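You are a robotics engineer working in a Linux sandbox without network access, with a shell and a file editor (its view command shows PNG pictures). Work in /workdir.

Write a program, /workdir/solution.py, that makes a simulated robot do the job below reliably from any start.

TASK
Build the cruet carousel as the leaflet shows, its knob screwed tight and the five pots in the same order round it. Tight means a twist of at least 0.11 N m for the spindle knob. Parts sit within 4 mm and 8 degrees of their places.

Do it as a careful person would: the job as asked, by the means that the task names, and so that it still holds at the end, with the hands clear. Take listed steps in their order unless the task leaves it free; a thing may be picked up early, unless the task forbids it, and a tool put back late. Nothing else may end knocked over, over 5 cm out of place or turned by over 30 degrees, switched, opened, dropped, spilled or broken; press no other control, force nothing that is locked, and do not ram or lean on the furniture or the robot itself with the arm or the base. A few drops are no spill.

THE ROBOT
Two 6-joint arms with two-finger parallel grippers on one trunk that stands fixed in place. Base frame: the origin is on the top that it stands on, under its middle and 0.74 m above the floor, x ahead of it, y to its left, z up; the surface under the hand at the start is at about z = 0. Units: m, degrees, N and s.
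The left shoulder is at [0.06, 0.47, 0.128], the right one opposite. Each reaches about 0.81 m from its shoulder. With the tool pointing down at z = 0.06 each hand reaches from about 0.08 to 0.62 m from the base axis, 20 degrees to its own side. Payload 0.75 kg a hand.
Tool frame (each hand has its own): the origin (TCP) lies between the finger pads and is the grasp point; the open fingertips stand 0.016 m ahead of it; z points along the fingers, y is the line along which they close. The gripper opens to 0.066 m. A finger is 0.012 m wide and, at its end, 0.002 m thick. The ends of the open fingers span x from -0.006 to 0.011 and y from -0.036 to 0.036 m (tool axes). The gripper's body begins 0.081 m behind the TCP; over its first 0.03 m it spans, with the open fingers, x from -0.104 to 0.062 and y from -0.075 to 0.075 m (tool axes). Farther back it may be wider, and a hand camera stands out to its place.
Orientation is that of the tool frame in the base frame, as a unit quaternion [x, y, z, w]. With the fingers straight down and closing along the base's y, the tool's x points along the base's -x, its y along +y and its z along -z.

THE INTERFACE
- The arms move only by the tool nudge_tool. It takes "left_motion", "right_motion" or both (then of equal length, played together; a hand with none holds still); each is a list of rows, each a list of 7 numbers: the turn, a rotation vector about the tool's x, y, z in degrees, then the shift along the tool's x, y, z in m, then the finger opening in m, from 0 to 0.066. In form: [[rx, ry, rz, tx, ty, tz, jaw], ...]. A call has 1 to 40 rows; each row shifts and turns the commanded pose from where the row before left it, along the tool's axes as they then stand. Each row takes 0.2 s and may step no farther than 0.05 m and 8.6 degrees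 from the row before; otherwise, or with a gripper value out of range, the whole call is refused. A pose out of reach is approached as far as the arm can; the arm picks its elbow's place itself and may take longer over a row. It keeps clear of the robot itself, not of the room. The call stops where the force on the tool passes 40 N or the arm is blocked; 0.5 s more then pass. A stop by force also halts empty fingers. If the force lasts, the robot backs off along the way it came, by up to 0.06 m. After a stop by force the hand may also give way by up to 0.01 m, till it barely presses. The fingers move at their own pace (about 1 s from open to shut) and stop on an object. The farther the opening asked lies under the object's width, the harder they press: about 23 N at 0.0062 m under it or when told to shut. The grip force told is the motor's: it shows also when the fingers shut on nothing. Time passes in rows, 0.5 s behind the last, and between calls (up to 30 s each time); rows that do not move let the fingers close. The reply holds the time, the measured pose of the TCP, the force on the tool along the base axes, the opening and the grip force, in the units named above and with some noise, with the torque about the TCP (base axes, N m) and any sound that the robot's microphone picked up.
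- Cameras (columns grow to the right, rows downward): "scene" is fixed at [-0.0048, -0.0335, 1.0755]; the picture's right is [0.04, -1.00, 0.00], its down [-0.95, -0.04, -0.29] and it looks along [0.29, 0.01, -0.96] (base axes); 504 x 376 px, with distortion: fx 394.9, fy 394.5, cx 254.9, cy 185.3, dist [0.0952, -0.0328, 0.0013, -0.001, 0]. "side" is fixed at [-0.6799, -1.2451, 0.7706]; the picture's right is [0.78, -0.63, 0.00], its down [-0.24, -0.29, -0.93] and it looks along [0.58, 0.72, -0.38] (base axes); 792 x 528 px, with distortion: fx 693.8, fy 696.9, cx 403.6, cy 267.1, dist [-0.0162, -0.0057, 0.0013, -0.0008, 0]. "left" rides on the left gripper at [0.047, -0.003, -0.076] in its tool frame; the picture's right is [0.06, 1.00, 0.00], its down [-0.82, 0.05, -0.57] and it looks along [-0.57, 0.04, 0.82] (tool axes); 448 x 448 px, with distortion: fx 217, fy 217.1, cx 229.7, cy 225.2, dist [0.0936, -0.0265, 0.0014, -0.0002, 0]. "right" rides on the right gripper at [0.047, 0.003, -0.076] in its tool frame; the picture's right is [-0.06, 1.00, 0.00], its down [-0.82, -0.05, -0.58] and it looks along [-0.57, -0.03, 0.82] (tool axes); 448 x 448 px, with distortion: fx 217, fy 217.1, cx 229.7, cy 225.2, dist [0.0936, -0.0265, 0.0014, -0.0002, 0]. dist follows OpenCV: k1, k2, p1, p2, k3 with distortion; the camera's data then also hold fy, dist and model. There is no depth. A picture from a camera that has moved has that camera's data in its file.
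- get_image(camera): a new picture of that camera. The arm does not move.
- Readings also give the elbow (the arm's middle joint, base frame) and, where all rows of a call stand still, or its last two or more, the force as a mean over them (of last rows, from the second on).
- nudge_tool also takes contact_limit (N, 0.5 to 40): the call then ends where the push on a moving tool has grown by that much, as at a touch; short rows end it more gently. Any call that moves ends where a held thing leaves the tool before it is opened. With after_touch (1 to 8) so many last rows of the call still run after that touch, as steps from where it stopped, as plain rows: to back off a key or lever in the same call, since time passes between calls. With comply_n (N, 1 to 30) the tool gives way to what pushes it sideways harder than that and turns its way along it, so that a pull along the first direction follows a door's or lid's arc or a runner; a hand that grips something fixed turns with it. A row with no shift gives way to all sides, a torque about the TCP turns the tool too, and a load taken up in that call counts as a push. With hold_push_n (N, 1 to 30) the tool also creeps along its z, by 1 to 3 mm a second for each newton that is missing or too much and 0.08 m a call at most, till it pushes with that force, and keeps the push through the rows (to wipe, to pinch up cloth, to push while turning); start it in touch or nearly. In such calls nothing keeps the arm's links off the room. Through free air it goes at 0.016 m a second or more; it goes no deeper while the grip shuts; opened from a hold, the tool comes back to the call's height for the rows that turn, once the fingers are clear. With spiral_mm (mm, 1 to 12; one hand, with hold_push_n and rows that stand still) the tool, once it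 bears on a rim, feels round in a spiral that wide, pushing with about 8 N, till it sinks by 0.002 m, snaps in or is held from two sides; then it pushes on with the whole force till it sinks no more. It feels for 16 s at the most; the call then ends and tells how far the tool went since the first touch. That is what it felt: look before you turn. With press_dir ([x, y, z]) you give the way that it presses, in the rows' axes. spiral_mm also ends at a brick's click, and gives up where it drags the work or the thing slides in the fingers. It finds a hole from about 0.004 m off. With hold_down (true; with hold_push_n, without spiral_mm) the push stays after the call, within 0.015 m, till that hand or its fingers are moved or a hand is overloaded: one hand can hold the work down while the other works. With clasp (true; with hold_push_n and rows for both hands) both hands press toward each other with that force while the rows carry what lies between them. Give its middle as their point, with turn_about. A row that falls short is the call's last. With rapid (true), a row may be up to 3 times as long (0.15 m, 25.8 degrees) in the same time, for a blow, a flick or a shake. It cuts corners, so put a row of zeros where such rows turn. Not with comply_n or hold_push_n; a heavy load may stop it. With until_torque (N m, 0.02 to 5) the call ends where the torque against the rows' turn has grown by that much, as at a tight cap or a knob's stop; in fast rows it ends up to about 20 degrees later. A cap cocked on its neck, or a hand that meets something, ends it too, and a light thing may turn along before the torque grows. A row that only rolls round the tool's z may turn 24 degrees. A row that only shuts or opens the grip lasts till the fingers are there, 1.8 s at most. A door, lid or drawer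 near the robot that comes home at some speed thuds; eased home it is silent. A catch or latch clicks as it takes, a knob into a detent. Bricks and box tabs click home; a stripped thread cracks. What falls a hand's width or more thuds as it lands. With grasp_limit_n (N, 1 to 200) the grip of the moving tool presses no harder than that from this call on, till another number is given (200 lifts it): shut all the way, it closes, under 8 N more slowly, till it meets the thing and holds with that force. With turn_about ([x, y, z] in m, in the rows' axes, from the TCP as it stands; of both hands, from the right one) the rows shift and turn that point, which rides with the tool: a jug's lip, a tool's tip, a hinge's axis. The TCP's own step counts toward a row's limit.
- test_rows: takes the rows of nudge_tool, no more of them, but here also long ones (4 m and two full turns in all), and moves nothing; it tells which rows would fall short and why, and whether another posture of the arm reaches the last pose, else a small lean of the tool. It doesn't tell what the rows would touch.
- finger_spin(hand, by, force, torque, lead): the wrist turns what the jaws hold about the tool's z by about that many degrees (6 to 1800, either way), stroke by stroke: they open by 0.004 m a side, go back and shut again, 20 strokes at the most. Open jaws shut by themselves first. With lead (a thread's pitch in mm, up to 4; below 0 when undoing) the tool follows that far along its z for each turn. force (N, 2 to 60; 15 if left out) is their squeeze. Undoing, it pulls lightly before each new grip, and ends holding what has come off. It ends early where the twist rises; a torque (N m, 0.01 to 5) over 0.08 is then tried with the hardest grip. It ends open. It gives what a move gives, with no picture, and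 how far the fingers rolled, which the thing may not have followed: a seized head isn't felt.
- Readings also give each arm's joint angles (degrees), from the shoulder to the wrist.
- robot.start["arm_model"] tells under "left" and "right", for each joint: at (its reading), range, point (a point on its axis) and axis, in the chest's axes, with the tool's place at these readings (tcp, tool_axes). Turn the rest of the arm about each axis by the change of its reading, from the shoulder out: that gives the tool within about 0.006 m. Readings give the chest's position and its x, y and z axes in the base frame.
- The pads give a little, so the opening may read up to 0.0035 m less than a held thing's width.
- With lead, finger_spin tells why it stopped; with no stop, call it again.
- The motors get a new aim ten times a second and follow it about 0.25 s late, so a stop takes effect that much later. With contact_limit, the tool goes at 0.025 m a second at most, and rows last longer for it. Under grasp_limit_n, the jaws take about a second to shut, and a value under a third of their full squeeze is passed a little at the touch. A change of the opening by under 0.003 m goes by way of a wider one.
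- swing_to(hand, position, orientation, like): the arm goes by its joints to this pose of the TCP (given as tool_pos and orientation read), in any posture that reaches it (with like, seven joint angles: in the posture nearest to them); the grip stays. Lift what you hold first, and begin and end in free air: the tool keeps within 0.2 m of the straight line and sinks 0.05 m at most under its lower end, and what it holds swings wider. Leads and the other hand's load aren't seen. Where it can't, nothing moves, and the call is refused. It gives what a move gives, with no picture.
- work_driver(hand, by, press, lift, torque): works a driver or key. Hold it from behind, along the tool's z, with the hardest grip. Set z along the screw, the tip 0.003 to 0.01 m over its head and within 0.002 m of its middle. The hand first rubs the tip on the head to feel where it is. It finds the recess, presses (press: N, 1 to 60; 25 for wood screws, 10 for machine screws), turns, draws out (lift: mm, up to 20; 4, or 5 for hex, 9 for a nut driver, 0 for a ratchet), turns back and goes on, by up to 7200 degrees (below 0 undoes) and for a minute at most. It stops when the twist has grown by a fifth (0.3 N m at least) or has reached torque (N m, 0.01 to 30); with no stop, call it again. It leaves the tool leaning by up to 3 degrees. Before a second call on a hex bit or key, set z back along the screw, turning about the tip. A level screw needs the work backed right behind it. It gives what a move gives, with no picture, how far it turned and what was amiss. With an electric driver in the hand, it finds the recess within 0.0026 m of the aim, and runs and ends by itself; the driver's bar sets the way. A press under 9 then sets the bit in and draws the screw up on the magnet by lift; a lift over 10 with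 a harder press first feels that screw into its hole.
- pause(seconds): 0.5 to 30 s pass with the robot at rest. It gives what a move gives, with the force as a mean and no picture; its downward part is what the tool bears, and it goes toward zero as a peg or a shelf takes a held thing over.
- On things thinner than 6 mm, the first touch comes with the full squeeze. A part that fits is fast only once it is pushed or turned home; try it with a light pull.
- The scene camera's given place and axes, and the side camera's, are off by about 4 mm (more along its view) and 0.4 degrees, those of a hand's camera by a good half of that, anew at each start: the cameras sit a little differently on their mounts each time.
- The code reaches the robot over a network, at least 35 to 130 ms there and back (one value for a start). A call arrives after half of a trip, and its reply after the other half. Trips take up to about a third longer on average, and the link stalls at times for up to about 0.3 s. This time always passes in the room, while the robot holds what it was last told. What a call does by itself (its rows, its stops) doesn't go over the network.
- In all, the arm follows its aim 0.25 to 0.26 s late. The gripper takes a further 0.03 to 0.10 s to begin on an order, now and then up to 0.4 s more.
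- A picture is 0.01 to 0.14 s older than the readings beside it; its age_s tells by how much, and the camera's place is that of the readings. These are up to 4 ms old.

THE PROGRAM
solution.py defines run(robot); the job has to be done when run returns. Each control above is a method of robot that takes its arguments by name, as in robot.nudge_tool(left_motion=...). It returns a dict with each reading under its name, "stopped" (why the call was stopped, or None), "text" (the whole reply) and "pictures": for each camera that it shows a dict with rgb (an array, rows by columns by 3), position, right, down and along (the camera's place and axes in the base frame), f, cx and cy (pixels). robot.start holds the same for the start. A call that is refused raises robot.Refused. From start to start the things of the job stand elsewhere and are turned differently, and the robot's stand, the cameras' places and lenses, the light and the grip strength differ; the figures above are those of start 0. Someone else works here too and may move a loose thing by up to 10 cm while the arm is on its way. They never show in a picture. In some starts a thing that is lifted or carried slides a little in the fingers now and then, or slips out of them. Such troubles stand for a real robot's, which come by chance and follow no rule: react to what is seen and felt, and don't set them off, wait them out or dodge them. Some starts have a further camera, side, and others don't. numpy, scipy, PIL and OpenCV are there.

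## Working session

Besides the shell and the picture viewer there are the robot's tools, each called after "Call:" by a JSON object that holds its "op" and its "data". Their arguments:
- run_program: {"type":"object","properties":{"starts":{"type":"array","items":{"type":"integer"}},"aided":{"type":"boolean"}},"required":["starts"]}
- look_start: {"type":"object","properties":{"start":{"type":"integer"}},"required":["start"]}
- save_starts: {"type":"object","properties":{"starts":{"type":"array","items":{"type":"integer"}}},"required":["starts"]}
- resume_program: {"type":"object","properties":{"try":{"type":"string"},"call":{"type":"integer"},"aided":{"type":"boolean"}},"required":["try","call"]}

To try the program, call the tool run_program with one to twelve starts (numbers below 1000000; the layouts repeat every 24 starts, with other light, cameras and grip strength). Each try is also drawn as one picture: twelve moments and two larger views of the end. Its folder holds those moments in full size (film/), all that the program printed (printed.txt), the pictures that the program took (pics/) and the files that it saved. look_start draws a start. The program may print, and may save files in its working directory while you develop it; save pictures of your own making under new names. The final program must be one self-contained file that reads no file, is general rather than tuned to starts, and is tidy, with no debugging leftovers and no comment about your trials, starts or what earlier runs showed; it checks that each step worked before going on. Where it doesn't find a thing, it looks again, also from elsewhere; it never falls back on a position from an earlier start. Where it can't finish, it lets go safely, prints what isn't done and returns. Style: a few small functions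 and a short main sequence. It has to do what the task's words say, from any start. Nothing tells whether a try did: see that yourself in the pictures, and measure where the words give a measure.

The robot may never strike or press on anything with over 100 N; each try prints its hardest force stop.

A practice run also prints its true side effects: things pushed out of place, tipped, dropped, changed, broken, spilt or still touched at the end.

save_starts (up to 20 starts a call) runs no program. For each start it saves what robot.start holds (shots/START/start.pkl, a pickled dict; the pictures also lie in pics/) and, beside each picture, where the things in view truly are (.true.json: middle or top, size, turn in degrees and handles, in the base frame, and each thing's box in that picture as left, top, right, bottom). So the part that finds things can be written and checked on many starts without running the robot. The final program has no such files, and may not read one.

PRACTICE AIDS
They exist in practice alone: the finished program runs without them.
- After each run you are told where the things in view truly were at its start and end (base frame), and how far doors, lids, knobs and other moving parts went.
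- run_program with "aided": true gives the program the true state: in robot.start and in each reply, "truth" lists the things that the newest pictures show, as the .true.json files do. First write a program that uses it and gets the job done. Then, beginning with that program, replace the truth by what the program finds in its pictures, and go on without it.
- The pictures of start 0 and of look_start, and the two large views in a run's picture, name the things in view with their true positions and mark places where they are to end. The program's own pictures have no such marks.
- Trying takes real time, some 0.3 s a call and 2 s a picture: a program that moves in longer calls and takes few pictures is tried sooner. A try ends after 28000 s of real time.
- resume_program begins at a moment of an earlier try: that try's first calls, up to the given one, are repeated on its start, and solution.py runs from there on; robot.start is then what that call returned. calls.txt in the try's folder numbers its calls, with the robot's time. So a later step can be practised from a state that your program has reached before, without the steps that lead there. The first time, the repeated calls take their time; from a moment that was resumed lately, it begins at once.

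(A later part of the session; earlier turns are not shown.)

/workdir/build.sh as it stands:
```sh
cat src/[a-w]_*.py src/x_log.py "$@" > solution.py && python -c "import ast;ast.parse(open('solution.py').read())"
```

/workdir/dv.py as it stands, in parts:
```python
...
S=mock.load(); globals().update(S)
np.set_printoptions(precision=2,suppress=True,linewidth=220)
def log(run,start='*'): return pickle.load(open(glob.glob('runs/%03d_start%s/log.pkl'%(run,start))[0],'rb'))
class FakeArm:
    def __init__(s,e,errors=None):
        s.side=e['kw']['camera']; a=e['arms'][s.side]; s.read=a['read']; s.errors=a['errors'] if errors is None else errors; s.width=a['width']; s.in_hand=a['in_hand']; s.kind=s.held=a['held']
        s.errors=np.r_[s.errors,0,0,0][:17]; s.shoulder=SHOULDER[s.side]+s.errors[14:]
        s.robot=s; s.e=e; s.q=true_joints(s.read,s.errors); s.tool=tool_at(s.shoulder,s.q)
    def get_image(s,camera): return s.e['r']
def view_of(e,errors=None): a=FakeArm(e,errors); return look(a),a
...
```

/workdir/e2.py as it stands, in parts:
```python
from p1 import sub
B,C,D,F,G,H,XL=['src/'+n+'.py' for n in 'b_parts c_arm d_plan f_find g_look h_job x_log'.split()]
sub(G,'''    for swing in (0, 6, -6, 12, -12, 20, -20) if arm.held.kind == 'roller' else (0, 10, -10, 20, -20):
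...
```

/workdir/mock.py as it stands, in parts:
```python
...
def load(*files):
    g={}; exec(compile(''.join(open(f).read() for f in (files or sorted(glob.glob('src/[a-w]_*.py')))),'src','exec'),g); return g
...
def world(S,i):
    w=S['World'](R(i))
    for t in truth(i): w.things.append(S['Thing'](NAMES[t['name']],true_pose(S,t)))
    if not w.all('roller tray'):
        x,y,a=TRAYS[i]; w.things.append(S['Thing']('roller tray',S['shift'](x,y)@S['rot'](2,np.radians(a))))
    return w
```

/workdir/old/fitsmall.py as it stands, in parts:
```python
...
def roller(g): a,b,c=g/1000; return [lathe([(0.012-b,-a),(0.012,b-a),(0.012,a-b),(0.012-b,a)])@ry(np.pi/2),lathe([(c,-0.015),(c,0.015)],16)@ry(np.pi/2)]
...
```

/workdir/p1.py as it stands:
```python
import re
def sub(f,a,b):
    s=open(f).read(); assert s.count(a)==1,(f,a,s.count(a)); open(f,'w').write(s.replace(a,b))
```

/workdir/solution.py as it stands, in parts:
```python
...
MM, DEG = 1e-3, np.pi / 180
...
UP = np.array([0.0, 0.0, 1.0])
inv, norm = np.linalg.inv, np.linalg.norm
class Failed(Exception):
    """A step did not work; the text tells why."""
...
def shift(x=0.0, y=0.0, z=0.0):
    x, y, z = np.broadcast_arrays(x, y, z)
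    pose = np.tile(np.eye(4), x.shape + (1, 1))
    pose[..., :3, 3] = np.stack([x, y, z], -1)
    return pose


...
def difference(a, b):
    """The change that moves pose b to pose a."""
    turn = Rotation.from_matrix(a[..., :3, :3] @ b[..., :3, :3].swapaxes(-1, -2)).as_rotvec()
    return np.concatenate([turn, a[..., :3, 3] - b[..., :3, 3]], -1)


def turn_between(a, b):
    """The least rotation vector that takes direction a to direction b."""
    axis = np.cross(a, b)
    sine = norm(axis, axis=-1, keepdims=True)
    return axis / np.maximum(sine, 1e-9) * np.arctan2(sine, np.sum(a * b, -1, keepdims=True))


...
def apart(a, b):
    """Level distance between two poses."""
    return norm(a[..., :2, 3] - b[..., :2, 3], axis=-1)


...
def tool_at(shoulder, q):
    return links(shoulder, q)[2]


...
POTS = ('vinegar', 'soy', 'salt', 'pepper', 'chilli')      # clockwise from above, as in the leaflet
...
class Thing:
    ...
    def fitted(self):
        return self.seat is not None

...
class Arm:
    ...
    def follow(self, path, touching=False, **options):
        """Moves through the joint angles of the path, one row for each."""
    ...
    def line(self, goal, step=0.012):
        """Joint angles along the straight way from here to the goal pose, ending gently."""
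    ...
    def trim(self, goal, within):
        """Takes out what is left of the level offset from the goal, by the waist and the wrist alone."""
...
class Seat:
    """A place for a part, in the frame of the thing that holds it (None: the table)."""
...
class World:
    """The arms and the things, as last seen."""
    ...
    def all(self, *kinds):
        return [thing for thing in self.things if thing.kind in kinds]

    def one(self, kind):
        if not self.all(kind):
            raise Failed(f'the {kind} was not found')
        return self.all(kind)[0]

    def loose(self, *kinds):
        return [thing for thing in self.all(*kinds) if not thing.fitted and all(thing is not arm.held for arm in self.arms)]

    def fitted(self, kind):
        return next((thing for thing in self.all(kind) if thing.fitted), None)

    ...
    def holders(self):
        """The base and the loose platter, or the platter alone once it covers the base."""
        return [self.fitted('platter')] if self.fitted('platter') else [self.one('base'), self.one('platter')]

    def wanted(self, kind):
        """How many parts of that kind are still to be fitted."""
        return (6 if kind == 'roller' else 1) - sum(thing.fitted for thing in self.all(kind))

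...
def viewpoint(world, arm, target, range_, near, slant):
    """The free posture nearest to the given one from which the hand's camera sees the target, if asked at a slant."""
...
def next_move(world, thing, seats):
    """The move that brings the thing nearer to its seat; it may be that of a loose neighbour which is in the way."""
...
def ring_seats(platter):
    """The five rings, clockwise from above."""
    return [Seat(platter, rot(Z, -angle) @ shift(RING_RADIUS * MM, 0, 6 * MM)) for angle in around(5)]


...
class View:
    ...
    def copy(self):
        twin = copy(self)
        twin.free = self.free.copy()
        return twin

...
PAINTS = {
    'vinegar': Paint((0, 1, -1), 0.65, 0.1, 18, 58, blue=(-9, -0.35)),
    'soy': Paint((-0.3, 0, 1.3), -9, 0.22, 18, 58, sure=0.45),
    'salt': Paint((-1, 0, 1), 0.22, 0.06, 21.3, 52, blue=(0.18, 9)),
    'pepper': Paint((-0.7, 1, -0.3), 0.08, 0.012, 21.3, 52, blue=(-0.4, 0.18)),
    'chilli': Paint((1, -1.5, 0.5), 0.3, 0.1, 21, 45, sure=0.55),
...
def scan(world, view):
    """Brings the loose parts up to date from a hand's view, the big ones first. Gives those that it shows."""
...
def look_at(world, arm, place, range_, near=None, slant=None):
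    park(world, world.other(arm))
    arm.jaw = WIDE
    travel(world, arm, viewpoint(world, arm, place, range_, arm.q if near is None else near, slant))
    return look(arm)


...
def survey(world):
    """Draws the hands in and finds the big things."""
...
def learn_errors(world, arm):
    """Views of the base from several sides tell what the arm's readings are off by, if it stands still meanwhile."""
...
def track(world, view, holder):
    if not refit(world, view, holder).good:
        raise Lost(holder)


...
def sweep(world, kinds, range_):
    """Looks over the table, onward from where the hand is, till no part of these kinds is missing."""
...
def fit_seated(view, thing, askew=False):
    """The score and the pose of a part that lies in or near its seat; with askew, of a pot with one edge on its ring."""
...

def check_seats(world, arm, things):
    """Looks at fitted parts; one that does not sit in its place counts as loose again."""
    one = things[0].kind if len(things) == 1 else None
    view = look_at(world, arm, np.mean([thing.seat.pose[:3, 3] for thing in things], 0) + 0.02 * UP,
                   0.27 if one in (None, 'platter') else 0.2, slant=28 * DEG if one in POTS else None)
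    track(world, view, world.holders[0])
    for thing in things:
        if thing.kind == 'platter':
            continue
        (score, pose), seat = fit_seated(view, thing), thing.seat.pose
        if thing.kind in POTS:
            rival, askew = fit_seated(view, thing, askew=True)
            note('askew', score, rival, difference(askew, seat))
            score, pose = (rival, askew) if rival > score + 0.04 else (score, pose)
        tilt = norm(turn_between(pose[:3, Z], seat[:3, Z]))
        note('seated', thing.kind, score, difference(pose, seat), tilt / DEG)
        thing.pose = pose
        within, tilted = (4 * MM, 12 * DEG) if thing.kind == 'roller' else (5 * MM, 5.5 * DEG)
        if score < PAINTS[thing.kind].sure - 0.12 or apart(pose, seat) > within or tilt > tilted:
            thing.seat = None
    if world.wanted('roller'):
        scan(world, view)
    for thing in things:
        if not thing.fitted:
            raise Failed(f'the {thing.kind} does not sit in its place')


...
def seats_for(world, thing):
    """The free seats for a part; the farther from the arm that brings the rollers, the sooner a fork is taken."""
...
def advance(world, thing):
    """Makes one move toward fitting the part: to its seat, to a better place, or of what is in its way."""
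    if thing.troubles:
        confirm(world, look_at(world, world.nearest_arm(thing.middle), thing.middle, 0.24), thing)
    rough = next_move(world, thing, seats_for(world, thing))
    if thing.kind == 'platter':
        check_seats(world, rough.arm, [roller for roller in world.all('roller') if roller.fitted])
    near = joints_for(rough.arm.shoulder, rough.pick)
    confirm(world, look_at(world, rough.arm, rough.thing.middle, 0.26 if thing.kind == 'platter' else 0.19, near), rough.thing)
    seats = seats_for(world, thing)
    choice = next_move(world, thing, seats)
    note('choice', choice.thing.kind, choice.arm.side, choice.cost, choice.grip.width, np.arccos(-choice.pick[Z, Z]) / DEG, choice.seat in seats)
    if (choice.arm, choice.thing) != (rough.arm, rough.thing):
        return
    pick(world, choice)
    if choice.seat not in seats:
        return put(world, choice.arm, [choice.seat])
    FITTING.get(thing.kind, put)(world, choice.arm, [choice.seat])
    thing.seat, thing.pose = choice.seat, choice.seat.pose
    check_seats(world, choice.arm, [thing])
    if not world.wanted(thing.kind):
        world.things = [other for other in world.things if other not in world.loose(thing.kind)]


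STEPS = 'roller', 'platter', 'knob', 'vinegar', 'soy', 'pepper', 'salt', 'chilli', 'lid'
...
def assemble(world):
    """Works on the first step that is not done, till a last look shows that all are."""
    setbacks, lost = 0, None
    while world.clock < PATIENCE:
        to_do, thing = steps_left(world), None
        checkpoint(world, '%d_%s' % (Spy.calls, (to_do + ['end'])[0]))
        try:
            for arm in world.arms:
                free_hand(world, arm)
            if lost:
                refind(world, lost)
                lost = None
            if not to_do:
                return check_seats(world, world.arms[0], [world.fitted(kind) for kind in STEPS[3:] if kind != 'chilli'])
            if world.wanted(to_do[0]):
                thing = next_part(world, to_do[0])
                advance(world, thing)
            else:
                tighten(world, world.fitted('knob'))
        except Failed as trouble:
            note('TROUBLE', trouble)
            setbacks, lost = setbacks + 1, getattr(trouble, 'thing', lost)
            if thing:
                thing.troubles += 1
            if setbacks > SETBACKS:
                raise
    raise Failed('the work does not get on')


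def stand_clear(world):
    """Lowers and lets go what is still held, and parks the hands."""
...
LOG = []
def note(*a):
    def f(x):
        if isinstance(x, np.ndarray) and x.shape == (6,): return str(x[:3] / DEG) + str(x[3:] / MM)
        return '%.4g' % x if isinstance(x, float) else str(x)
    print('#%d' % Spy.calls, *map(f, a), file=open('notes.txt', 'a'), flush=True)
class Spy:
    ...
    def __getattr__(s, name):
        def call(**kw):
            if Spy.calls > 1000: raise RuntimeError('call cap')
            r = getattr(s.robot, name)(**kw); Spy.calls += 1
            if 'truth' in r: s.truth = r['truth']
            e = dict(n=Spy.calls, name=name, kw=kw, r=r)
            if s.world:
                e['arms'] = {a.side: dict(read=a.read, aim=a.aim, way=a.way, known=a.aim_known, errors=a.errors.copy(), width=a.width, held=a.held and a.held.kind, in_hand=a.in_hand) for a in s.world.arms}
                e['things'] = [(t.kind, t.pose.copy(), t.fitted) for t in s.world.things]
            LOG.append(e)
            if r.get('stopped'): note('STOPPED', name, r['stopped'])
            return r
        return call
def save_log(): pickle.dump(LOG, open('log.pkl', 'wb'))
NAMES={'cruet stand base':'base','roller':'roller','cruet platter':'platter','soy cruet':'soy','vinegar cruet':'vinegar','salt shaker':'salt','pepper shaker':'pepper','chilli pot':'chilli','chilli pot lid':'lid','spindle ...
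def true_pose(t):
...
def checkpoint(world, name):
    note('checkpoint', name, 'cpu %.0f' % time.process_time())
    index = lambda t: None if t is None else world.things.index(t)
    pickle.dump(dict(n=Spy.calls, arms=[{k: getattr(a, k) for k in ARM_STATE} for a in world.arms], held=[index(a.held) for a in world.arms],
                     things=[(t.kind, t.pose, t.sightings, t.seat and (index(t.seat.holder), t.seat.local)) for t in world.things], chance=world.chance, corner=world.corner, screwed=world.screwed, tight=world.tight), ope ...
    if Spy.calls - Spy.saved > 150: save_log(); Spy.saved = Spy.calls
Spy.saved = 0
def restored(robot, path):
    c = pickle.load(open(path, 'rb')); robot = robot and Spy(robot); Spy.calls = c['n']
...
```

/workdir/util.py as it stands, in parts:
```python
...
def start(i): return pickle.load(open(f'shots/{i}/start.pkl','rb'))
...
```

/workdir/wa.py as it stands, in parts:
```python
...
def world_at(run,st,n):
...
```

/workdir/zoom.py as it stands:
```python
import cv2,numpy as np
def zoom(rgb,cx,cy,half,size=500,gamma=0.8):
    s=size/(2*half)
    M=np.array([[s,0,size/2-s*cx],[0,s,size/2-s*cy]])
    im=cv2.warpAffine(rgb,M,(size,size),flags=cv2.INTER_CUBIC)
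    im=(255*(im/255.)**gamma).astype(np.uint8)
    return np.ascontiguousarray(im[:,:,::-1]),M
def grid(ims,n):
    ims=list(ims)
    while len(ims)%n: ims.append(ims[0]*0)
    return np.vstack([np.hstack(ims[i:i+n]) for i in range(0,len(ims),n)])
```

```bash
cd /workdir; cat > e3.py <<'E'
from p1 import sub
B,C,D,F,G,H,XL=['src/'+n+'.py' for n in 'b_parts c_arm d_plan f_find g_look h_job x_log'.split()]
s=open(G).read()
a=s.index("def check_seats")
s=s[:a]+'''def sits(view, thing, closely):
    """Whether the part shows in its seat; notes the pose that it shows in."""
    (score, pose), seat = fit_seated(view, thing), thing.seat.pose
    if closely and thing.kind in POTS:
        rival, askew = fit_seated(view, thing, askew=True)
        note('askew', score, rival, difference(askew, seat))
        score, pose = (rival, askew) if rival > score + 0.05 else (score, pose)
    tilt, thing.pose = norm(turn_between(pose[:3, Z], seat[:3, Z])), pose
    note('seated', thing.kind, score, difference(pose, seat), tilt / DEG)
    within, tilted = (4 * MM, 12 * DEG) if thing.kind == 'roller' else (5 * MM, 5.5 * DEG)
    return score > PAINTS[thing.kind].sure - 0.12 and apart(pose, seat) < within and tilt < tilted


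def check_seat(world, arm, thing):
    """Looks closely at a fitted part; if it does not sit in its place, it counts as loose again."""
    view = look_at(world, arm, thing.seat.pose[:3, 3] + 0.02 * UP * (thing.kind != 'roller'),
                   0.27 if thing.kind == 'platter' else 0.2, slant=28 * DEG if thing.kind in POTS else None)
    track(world, view, world.holders[0])
    if thing.kind != 'platter' and not sits(view, thing, closely=True):
        thing.seat = None
    if world.wanted('roller'):
        scan(world, view)
    if not thing.fitted:
        raise Failed(f'the {thing.kind} does not sit in its place')


def check_seats(world, arm, kinds):
    """Looks at all fitted parts of these kinds at once, and again at each that seems out of place."""
    things = [thing for thing in world.all(*kinds) if thing.fitted]
    view = look_at(world, arm, np.mean([thing.seat.pose[:3, 3] for thing in things], 0) + 0.01 * UP, 0.27)
    track(world, view, world.holders[0])
    for thing in [thing for thing in things if not sits(view, thing, closely=False)]:
        check_seat(world, arm, thing)
'''
open(G,'w').write(s)
sub(H,"check_seats(world, rough.arm, [roller for roller in world.all('roller') if roller.fitted])","check_seats(world, rough.arm, ['roller'])")
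sub(H,"check_seats(world, choice.arm, [thing])","check_seat(world, choice.arm, thing)")
sub(H,"check_seats(world, world.arms[0], [world.fitted(kind) for kind in STEPS[3:] if kind != 'chilli'])","check_seats(world, world.arms[0], POTS[:-1] + ('lid',))")
sub(XL,"            LOG.append(e)\n","            with open('log.seq', 'ab') as f: pickle.dump(e, f)\n")
sub(XL,"def save_log(): pickle.dump(LOG, open('log.pkl', 'wb'))\n","")
sub(XL,"    if Spy.calls - Spy.saved > 150: save_log(); Spy.saved = Spy.calls\nSpy.saved = 0\n","")
sub('dv.py',"def log(run,start='*'): return pickle.load(open(glob.glob('runs/%03d_start%s/log.pkl'%(run,start))[0],'rb'))",
'''def log(run,start='*'):
    f=open(glob.glob('runs/%03d_start%s/log.*'%(run,start))[0],'rb')
    if f.name.endswith('pkl'): return pickle.load(f)
    L=[]
    try:
        while 1: L.append(pickle.load(f))
    except Exception: return L''')
E
python e3.py; cat > m5.py <<'E'
RESUME = None
import os
if os.getcwd().endswith(('start49', 'start51')) or os.path.exists('/nonexistent'):
    true_set_down, spoilt = set_down, set()
    def set_down(world, arm, goal):
        if arm.held.kind in POTS and arm.held.kind not in spoilt:
            spoilt.add(arm.held.kind); a, r = world.chance.uniform(0, 6.28), world.chance.uniform(4.5, 7) * MM
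            note('SPOIL', r / MM, a / DEG)
            arm.follow(arm.line(shift(r * np.cos(a), r * np.sin(a), 0.018) @ goal), touching=True); arm.trim(shift(r * np.cos(a), r * np.sin(a), 0) @ goal, 1 * MM)
            true_set_down(world, arm, shift(r * np.cos(a), r * np.sin(a), 0) @ goal)
            return 0
        return true_set_down(world, arm, goal)
def run(robot):
    note('cwd', os.getcwd())
    try:
        if RESUME: world = restored(robot, RESUME)
        else:
            robot = Spy(robot); world = robot.world = World(robot)
            survey(world)
            for arm in world.arms[::-1]: learn_errors(world, arm)
            sweep(world, PAINTS, 0.32)
        try: assemble(world)
        except Failed as e: print('FAILED', e); traceback.print_exc()
        stand_clear(world)
    except Exception: traceback.print_exc()
E
sh build.sh m5.py; python -m pyflakes solution.py 2>/dev/null | head; cat mock.py | head -40; grep -rn "cwd\|getcwd" runs/02*/notes.txt | head -2; head -c 600 runs/024_start26/printed.txt
```

```text
"""offline helpers: a World from the saved truth"""
import numpy as np, pickle, glob, json
from util import start, truth, top
NAMES={'cruet stand base':'base','roller':'roller','cruet platter':'platter','soy cruet':'soy','vinegar cruet':'vinegar','salt shaker':'salt','pepper shaker':'pepper','chilli pot':'chilli','chilli pot lid':'lid','spindle knob':'knob','cruet carousel leaflet':'leaflet','roller tray':'roller tray','platter tray':'platter tray'}
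def load(*files):
    g={}; exec(compile(''.join(open(f).read() for f in (files or sorted(glob.glob('src/[a-w]_*.py')))),'src','exec'),g); return g
def true_pose(S,t):
    shift,rot=S['shift'],S['rot']; k=NAMES[t['name']]; c=t['centre']; yaw=np.radians(t['yaw']); h=t['size'][2]
    if k=='roller': return shift(*c)@rot(2,yaw)@rot(1,np.pi/2)
    if k=='leaflet': return shift(c[0],c[1],0)@rot(2,yaw+np.pi/2)@shift(-0.0965,0,0)
    if 'tray' in k or k=='platter': yaw+=np.pi/2
    if t['tilt']>60: return shift(*c)@rot(2,yaw)@rot(0,np.pi/2)@shift(z=-h/2)
    T=shift(*c)@rot(2,yaw)@shift(z=-h/2)
    if k in('soy','vinegar'): T=T@shift(x=-0.001)
    return T
class R:
    def __init__(s,i): s.start=start(i)
TRAYS={0:(0.321,0.245,0),3:(0.371,0.345,0),4:(0.321,0.345,0),9:(0.321,0.295,0),11:(0.321,0.295,0),13:(0.321,0.295,0),14:(0.335,0.285,-9),15:(0.321,0.295,0),16:(0.321,0.295,0),18:(0.321,0.295,0),20:(0.321,0.295,0),21:(0.371,0.345,0),22:(0.321,0.245,0)}
def world(S,i):
    w=S['World'](R(i))
    for t in truth(i): w.things.append(S['Thing'](NAMES[t['name']],true_pose(S,t)))
    if not w.all('roller tray'):
        x,y,a=TRAYS[i]; w.things.append(S['Thing']('roller tray',S['shift'](x,y)@S['rot'](2,np.radians(a))))
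    return w
numpy/_core/fromnumeric.py:3860: RuntimeWarning: Mean of empty slice.
  return _methods._mean(a, axis=axis, dtype=dtype,
numpy/_core/_methods.py:144: RuntimeWarning: invalid value encountered in scalar divide
  ret = ret.dtype.type(ret / rcount)
FAILED the left arm has no view of the place
Traceback (most recent call last):
  File "solution.py", line 2084, in run
    try: assemble(world)
         ~~~~~~~~^^
```

```bash
cd /workdir; python - <<'E'
from p1 import sub
sub('m5.py',"""import os
if os.getcwd().endswith(('start49', 'start51')) or os.path.exists('/nonexistent'):
    true_set_down, spoilt = set_down, set()
    def set_down(world, arm, goal):
        if arm.held.kind""","""SPOIL = []
if 1:
    true_set_down, spoilt = set_down, set()
    def set_down(world, arm, goal):
        if SPOIL and arm.held.kind""")
sub('m5.py',"    note('cwd', os.getcwd())\n","""    t = robot.start.get('truth') or []; t = t['things'] if isinstance(t, dict) else t
    SPOIL.extend(x for x in t for c in ((0.31, 0.267), (0.324, 0.234)) if x['name'] == 'roller' and norm(np.subtract(x['centre'][:2], c)) < 0.002)
""")
E
sh build.sh m5.py; cat > undefined.py <<'E'
import symtable,builtins,sys
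src=open(sys.argv[1] if len(sys.argv)>1 else 'solution.py').read(); top=symtable.symtable(src,'s','exec')
known={s.get_name() for s in top.get_symbols() if s.is_assigned() or s.is_imported() or s.is_namespace()}|set(dir(builtins)); used=set()
def walk(t):
    for s in t.get_symbols():
        if s.is_referenced() and (s.is_global() or t is top):
            used.add(s.get_name())
            if s.get_name() not in known: print('undefined',t.get_name(),s.get_name())
    for c in t.get_children(): walk(c)
walk(top); print('unused',sorted(known-set(dir(builtins))-used))
E
python undefined.py; cat > t47.py <<'E'
from wa import *
run,st,n=21,29,445
w=world_at(run,st,n); e=[e for e in log(run,st) if e['n']==n][0]; v,a=view_of(e)
P=w.one('platter'); P.seat=Seat(w.one('base'),shift(z=0.0437))
for t in w.all(*POTS):
    if t.fitted: t.seat=min(ring_seats(P),key=lambda s:apart(s.pose,t.pose))
S['note']=print
def la(world,arm,place,r,near=None,slant=None):
    q=viewpoint(world,arm,place,r,arm.q,slant); c=tool_at(arm.shoulder,q)@arm.mount; s=c[:3,3]-place; print('view',q/DEG,np.arccos(s[2]/norm(s))/DEG,norm(s)); return v.copy()
S['look_at']=la
try: check_seats(w,w.arms[0],POTS)
except Failed as x: print(x)
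p=w.loose('pepper')[0]; print(p.pose)
print([ (t.kind,t.pose[2,2]) for t in scan(w,v.copy())])
c=next_move(w,p,seats_for(w,p)); print(c.cost,c.pick,c.grip.width)
E
python t47.py
```

```text
unused ['LOG', '_', 'fork', 'run', 'true_pose']
view [ -61.13    1.36   94.81   -0.69   53.84 -118.62] 26.82479961109131 0.26999999999999996
refit platter 0.8808290155440415 193 [ 0.    0.01 -0.01  0.   -0.    0.  ]
seated soy 0.0 [ 0.    0.    0.   -0.01 -0.    0.  ] 0.0
seated pepper 0.5577365457583233 [-0.   -0.   -0.02  0.    0.   -0.  ] 0.09221969892819705
seated vinegar 0.2548679995506432 [-0. -0. -0. -0.  0. -0.] 0.12281886798908385
view [ -64.8    16.91   83.8    -1.34   49.31 -117.37] 26.82479961109131 0.19999999999999996
refit platter 0.8080357142857143 224 [ 0.01  0.01  0.    0.   -0.    0.  ]
askew 0.0 0.0 [ 0.22 -0.06  0.   -0.    0.    0.  ]
seated soy 0.0 [ 0.    0.    0.   -0.01 -0.    0.  ] 0.0
the soy does not sit in its placeTraceback (most recent call last):
  File "/workdir/t47.py", line 13, in <module>
    p=w.loose('pepper')[0]; print(p.pose)
      ~~~~~~~~~~~~~~~~~^^^
IndexError: list index out of range
```

```bash
cd /workdir; sed -i "s/try: check_seats(w,w.arms\[0\],POTS)/try: check_seat(w,w.arms[0],w.one('pepper'))/" t47.py; python t47.py; grep -n "fork\b" solution.py | head
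```

```text
view [ -57.83   -6.87  114.12   -2.49   42.81 -100.24] 28.88302996298387 0.20000000000000007
refit platter 0.8808290155440415 193 [ 0.    0.01 -0.01  0.   -0.    0.  ]
askew 0.5577365457583233 0.8004180844331923 [-0.26 -0.01 -0.56 -0.   -0.01  0.01]
seated pepper 0.8004180844331923 [-0.26 -0.01 -0.56 -0.   -0.01  0.01] 14.71954236865065
the pepper does not sit in its place
[[ 0.18 -0.98  0.06  0.29]
 [ 0.95  0.19  0.25  0.04]
 [-0.25  0.01  0.97  0.06]
 [ 0.    0.    0.    1.  ]]
[('pepper', np.float64(0.9665469186507288)), ('chilli', np.float64(0.999999498144807))]
0.13710912051319962 [[-0.53  0.85 -0.07  0.29]
 [ 0.83  0.5  -0.25  0.04]
 [-0.17 -0.19 -0.97  0.1 ]
 [ 0.    0.    0.    1.  ]] 0.046
860:def fork(x, foot, block_top, top):
943:FORKS = Layer([apply(rot(Z, a), piece) for a in around(6) for x in (64.3, 84.4) for piece in fork(x, 17.6, 29.2, 39.15)],
1223:CRADLE_POSTS = Layer([apply(shift(x * MM, y * MM) @ rot(Z, np.pi / 2), piece) for x, y in CRADLES for piece in fork(0, 5, 16, 26)],
1407:    """The place under a known part: on the floor, or higher for one that was put on a fork, the stud or the pot."""
1951:    """The free seats for a part; the farther from the arm that brings the rollers, the sooner a fork is taken."""
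1957:            raise Failed('no fork is free')
```

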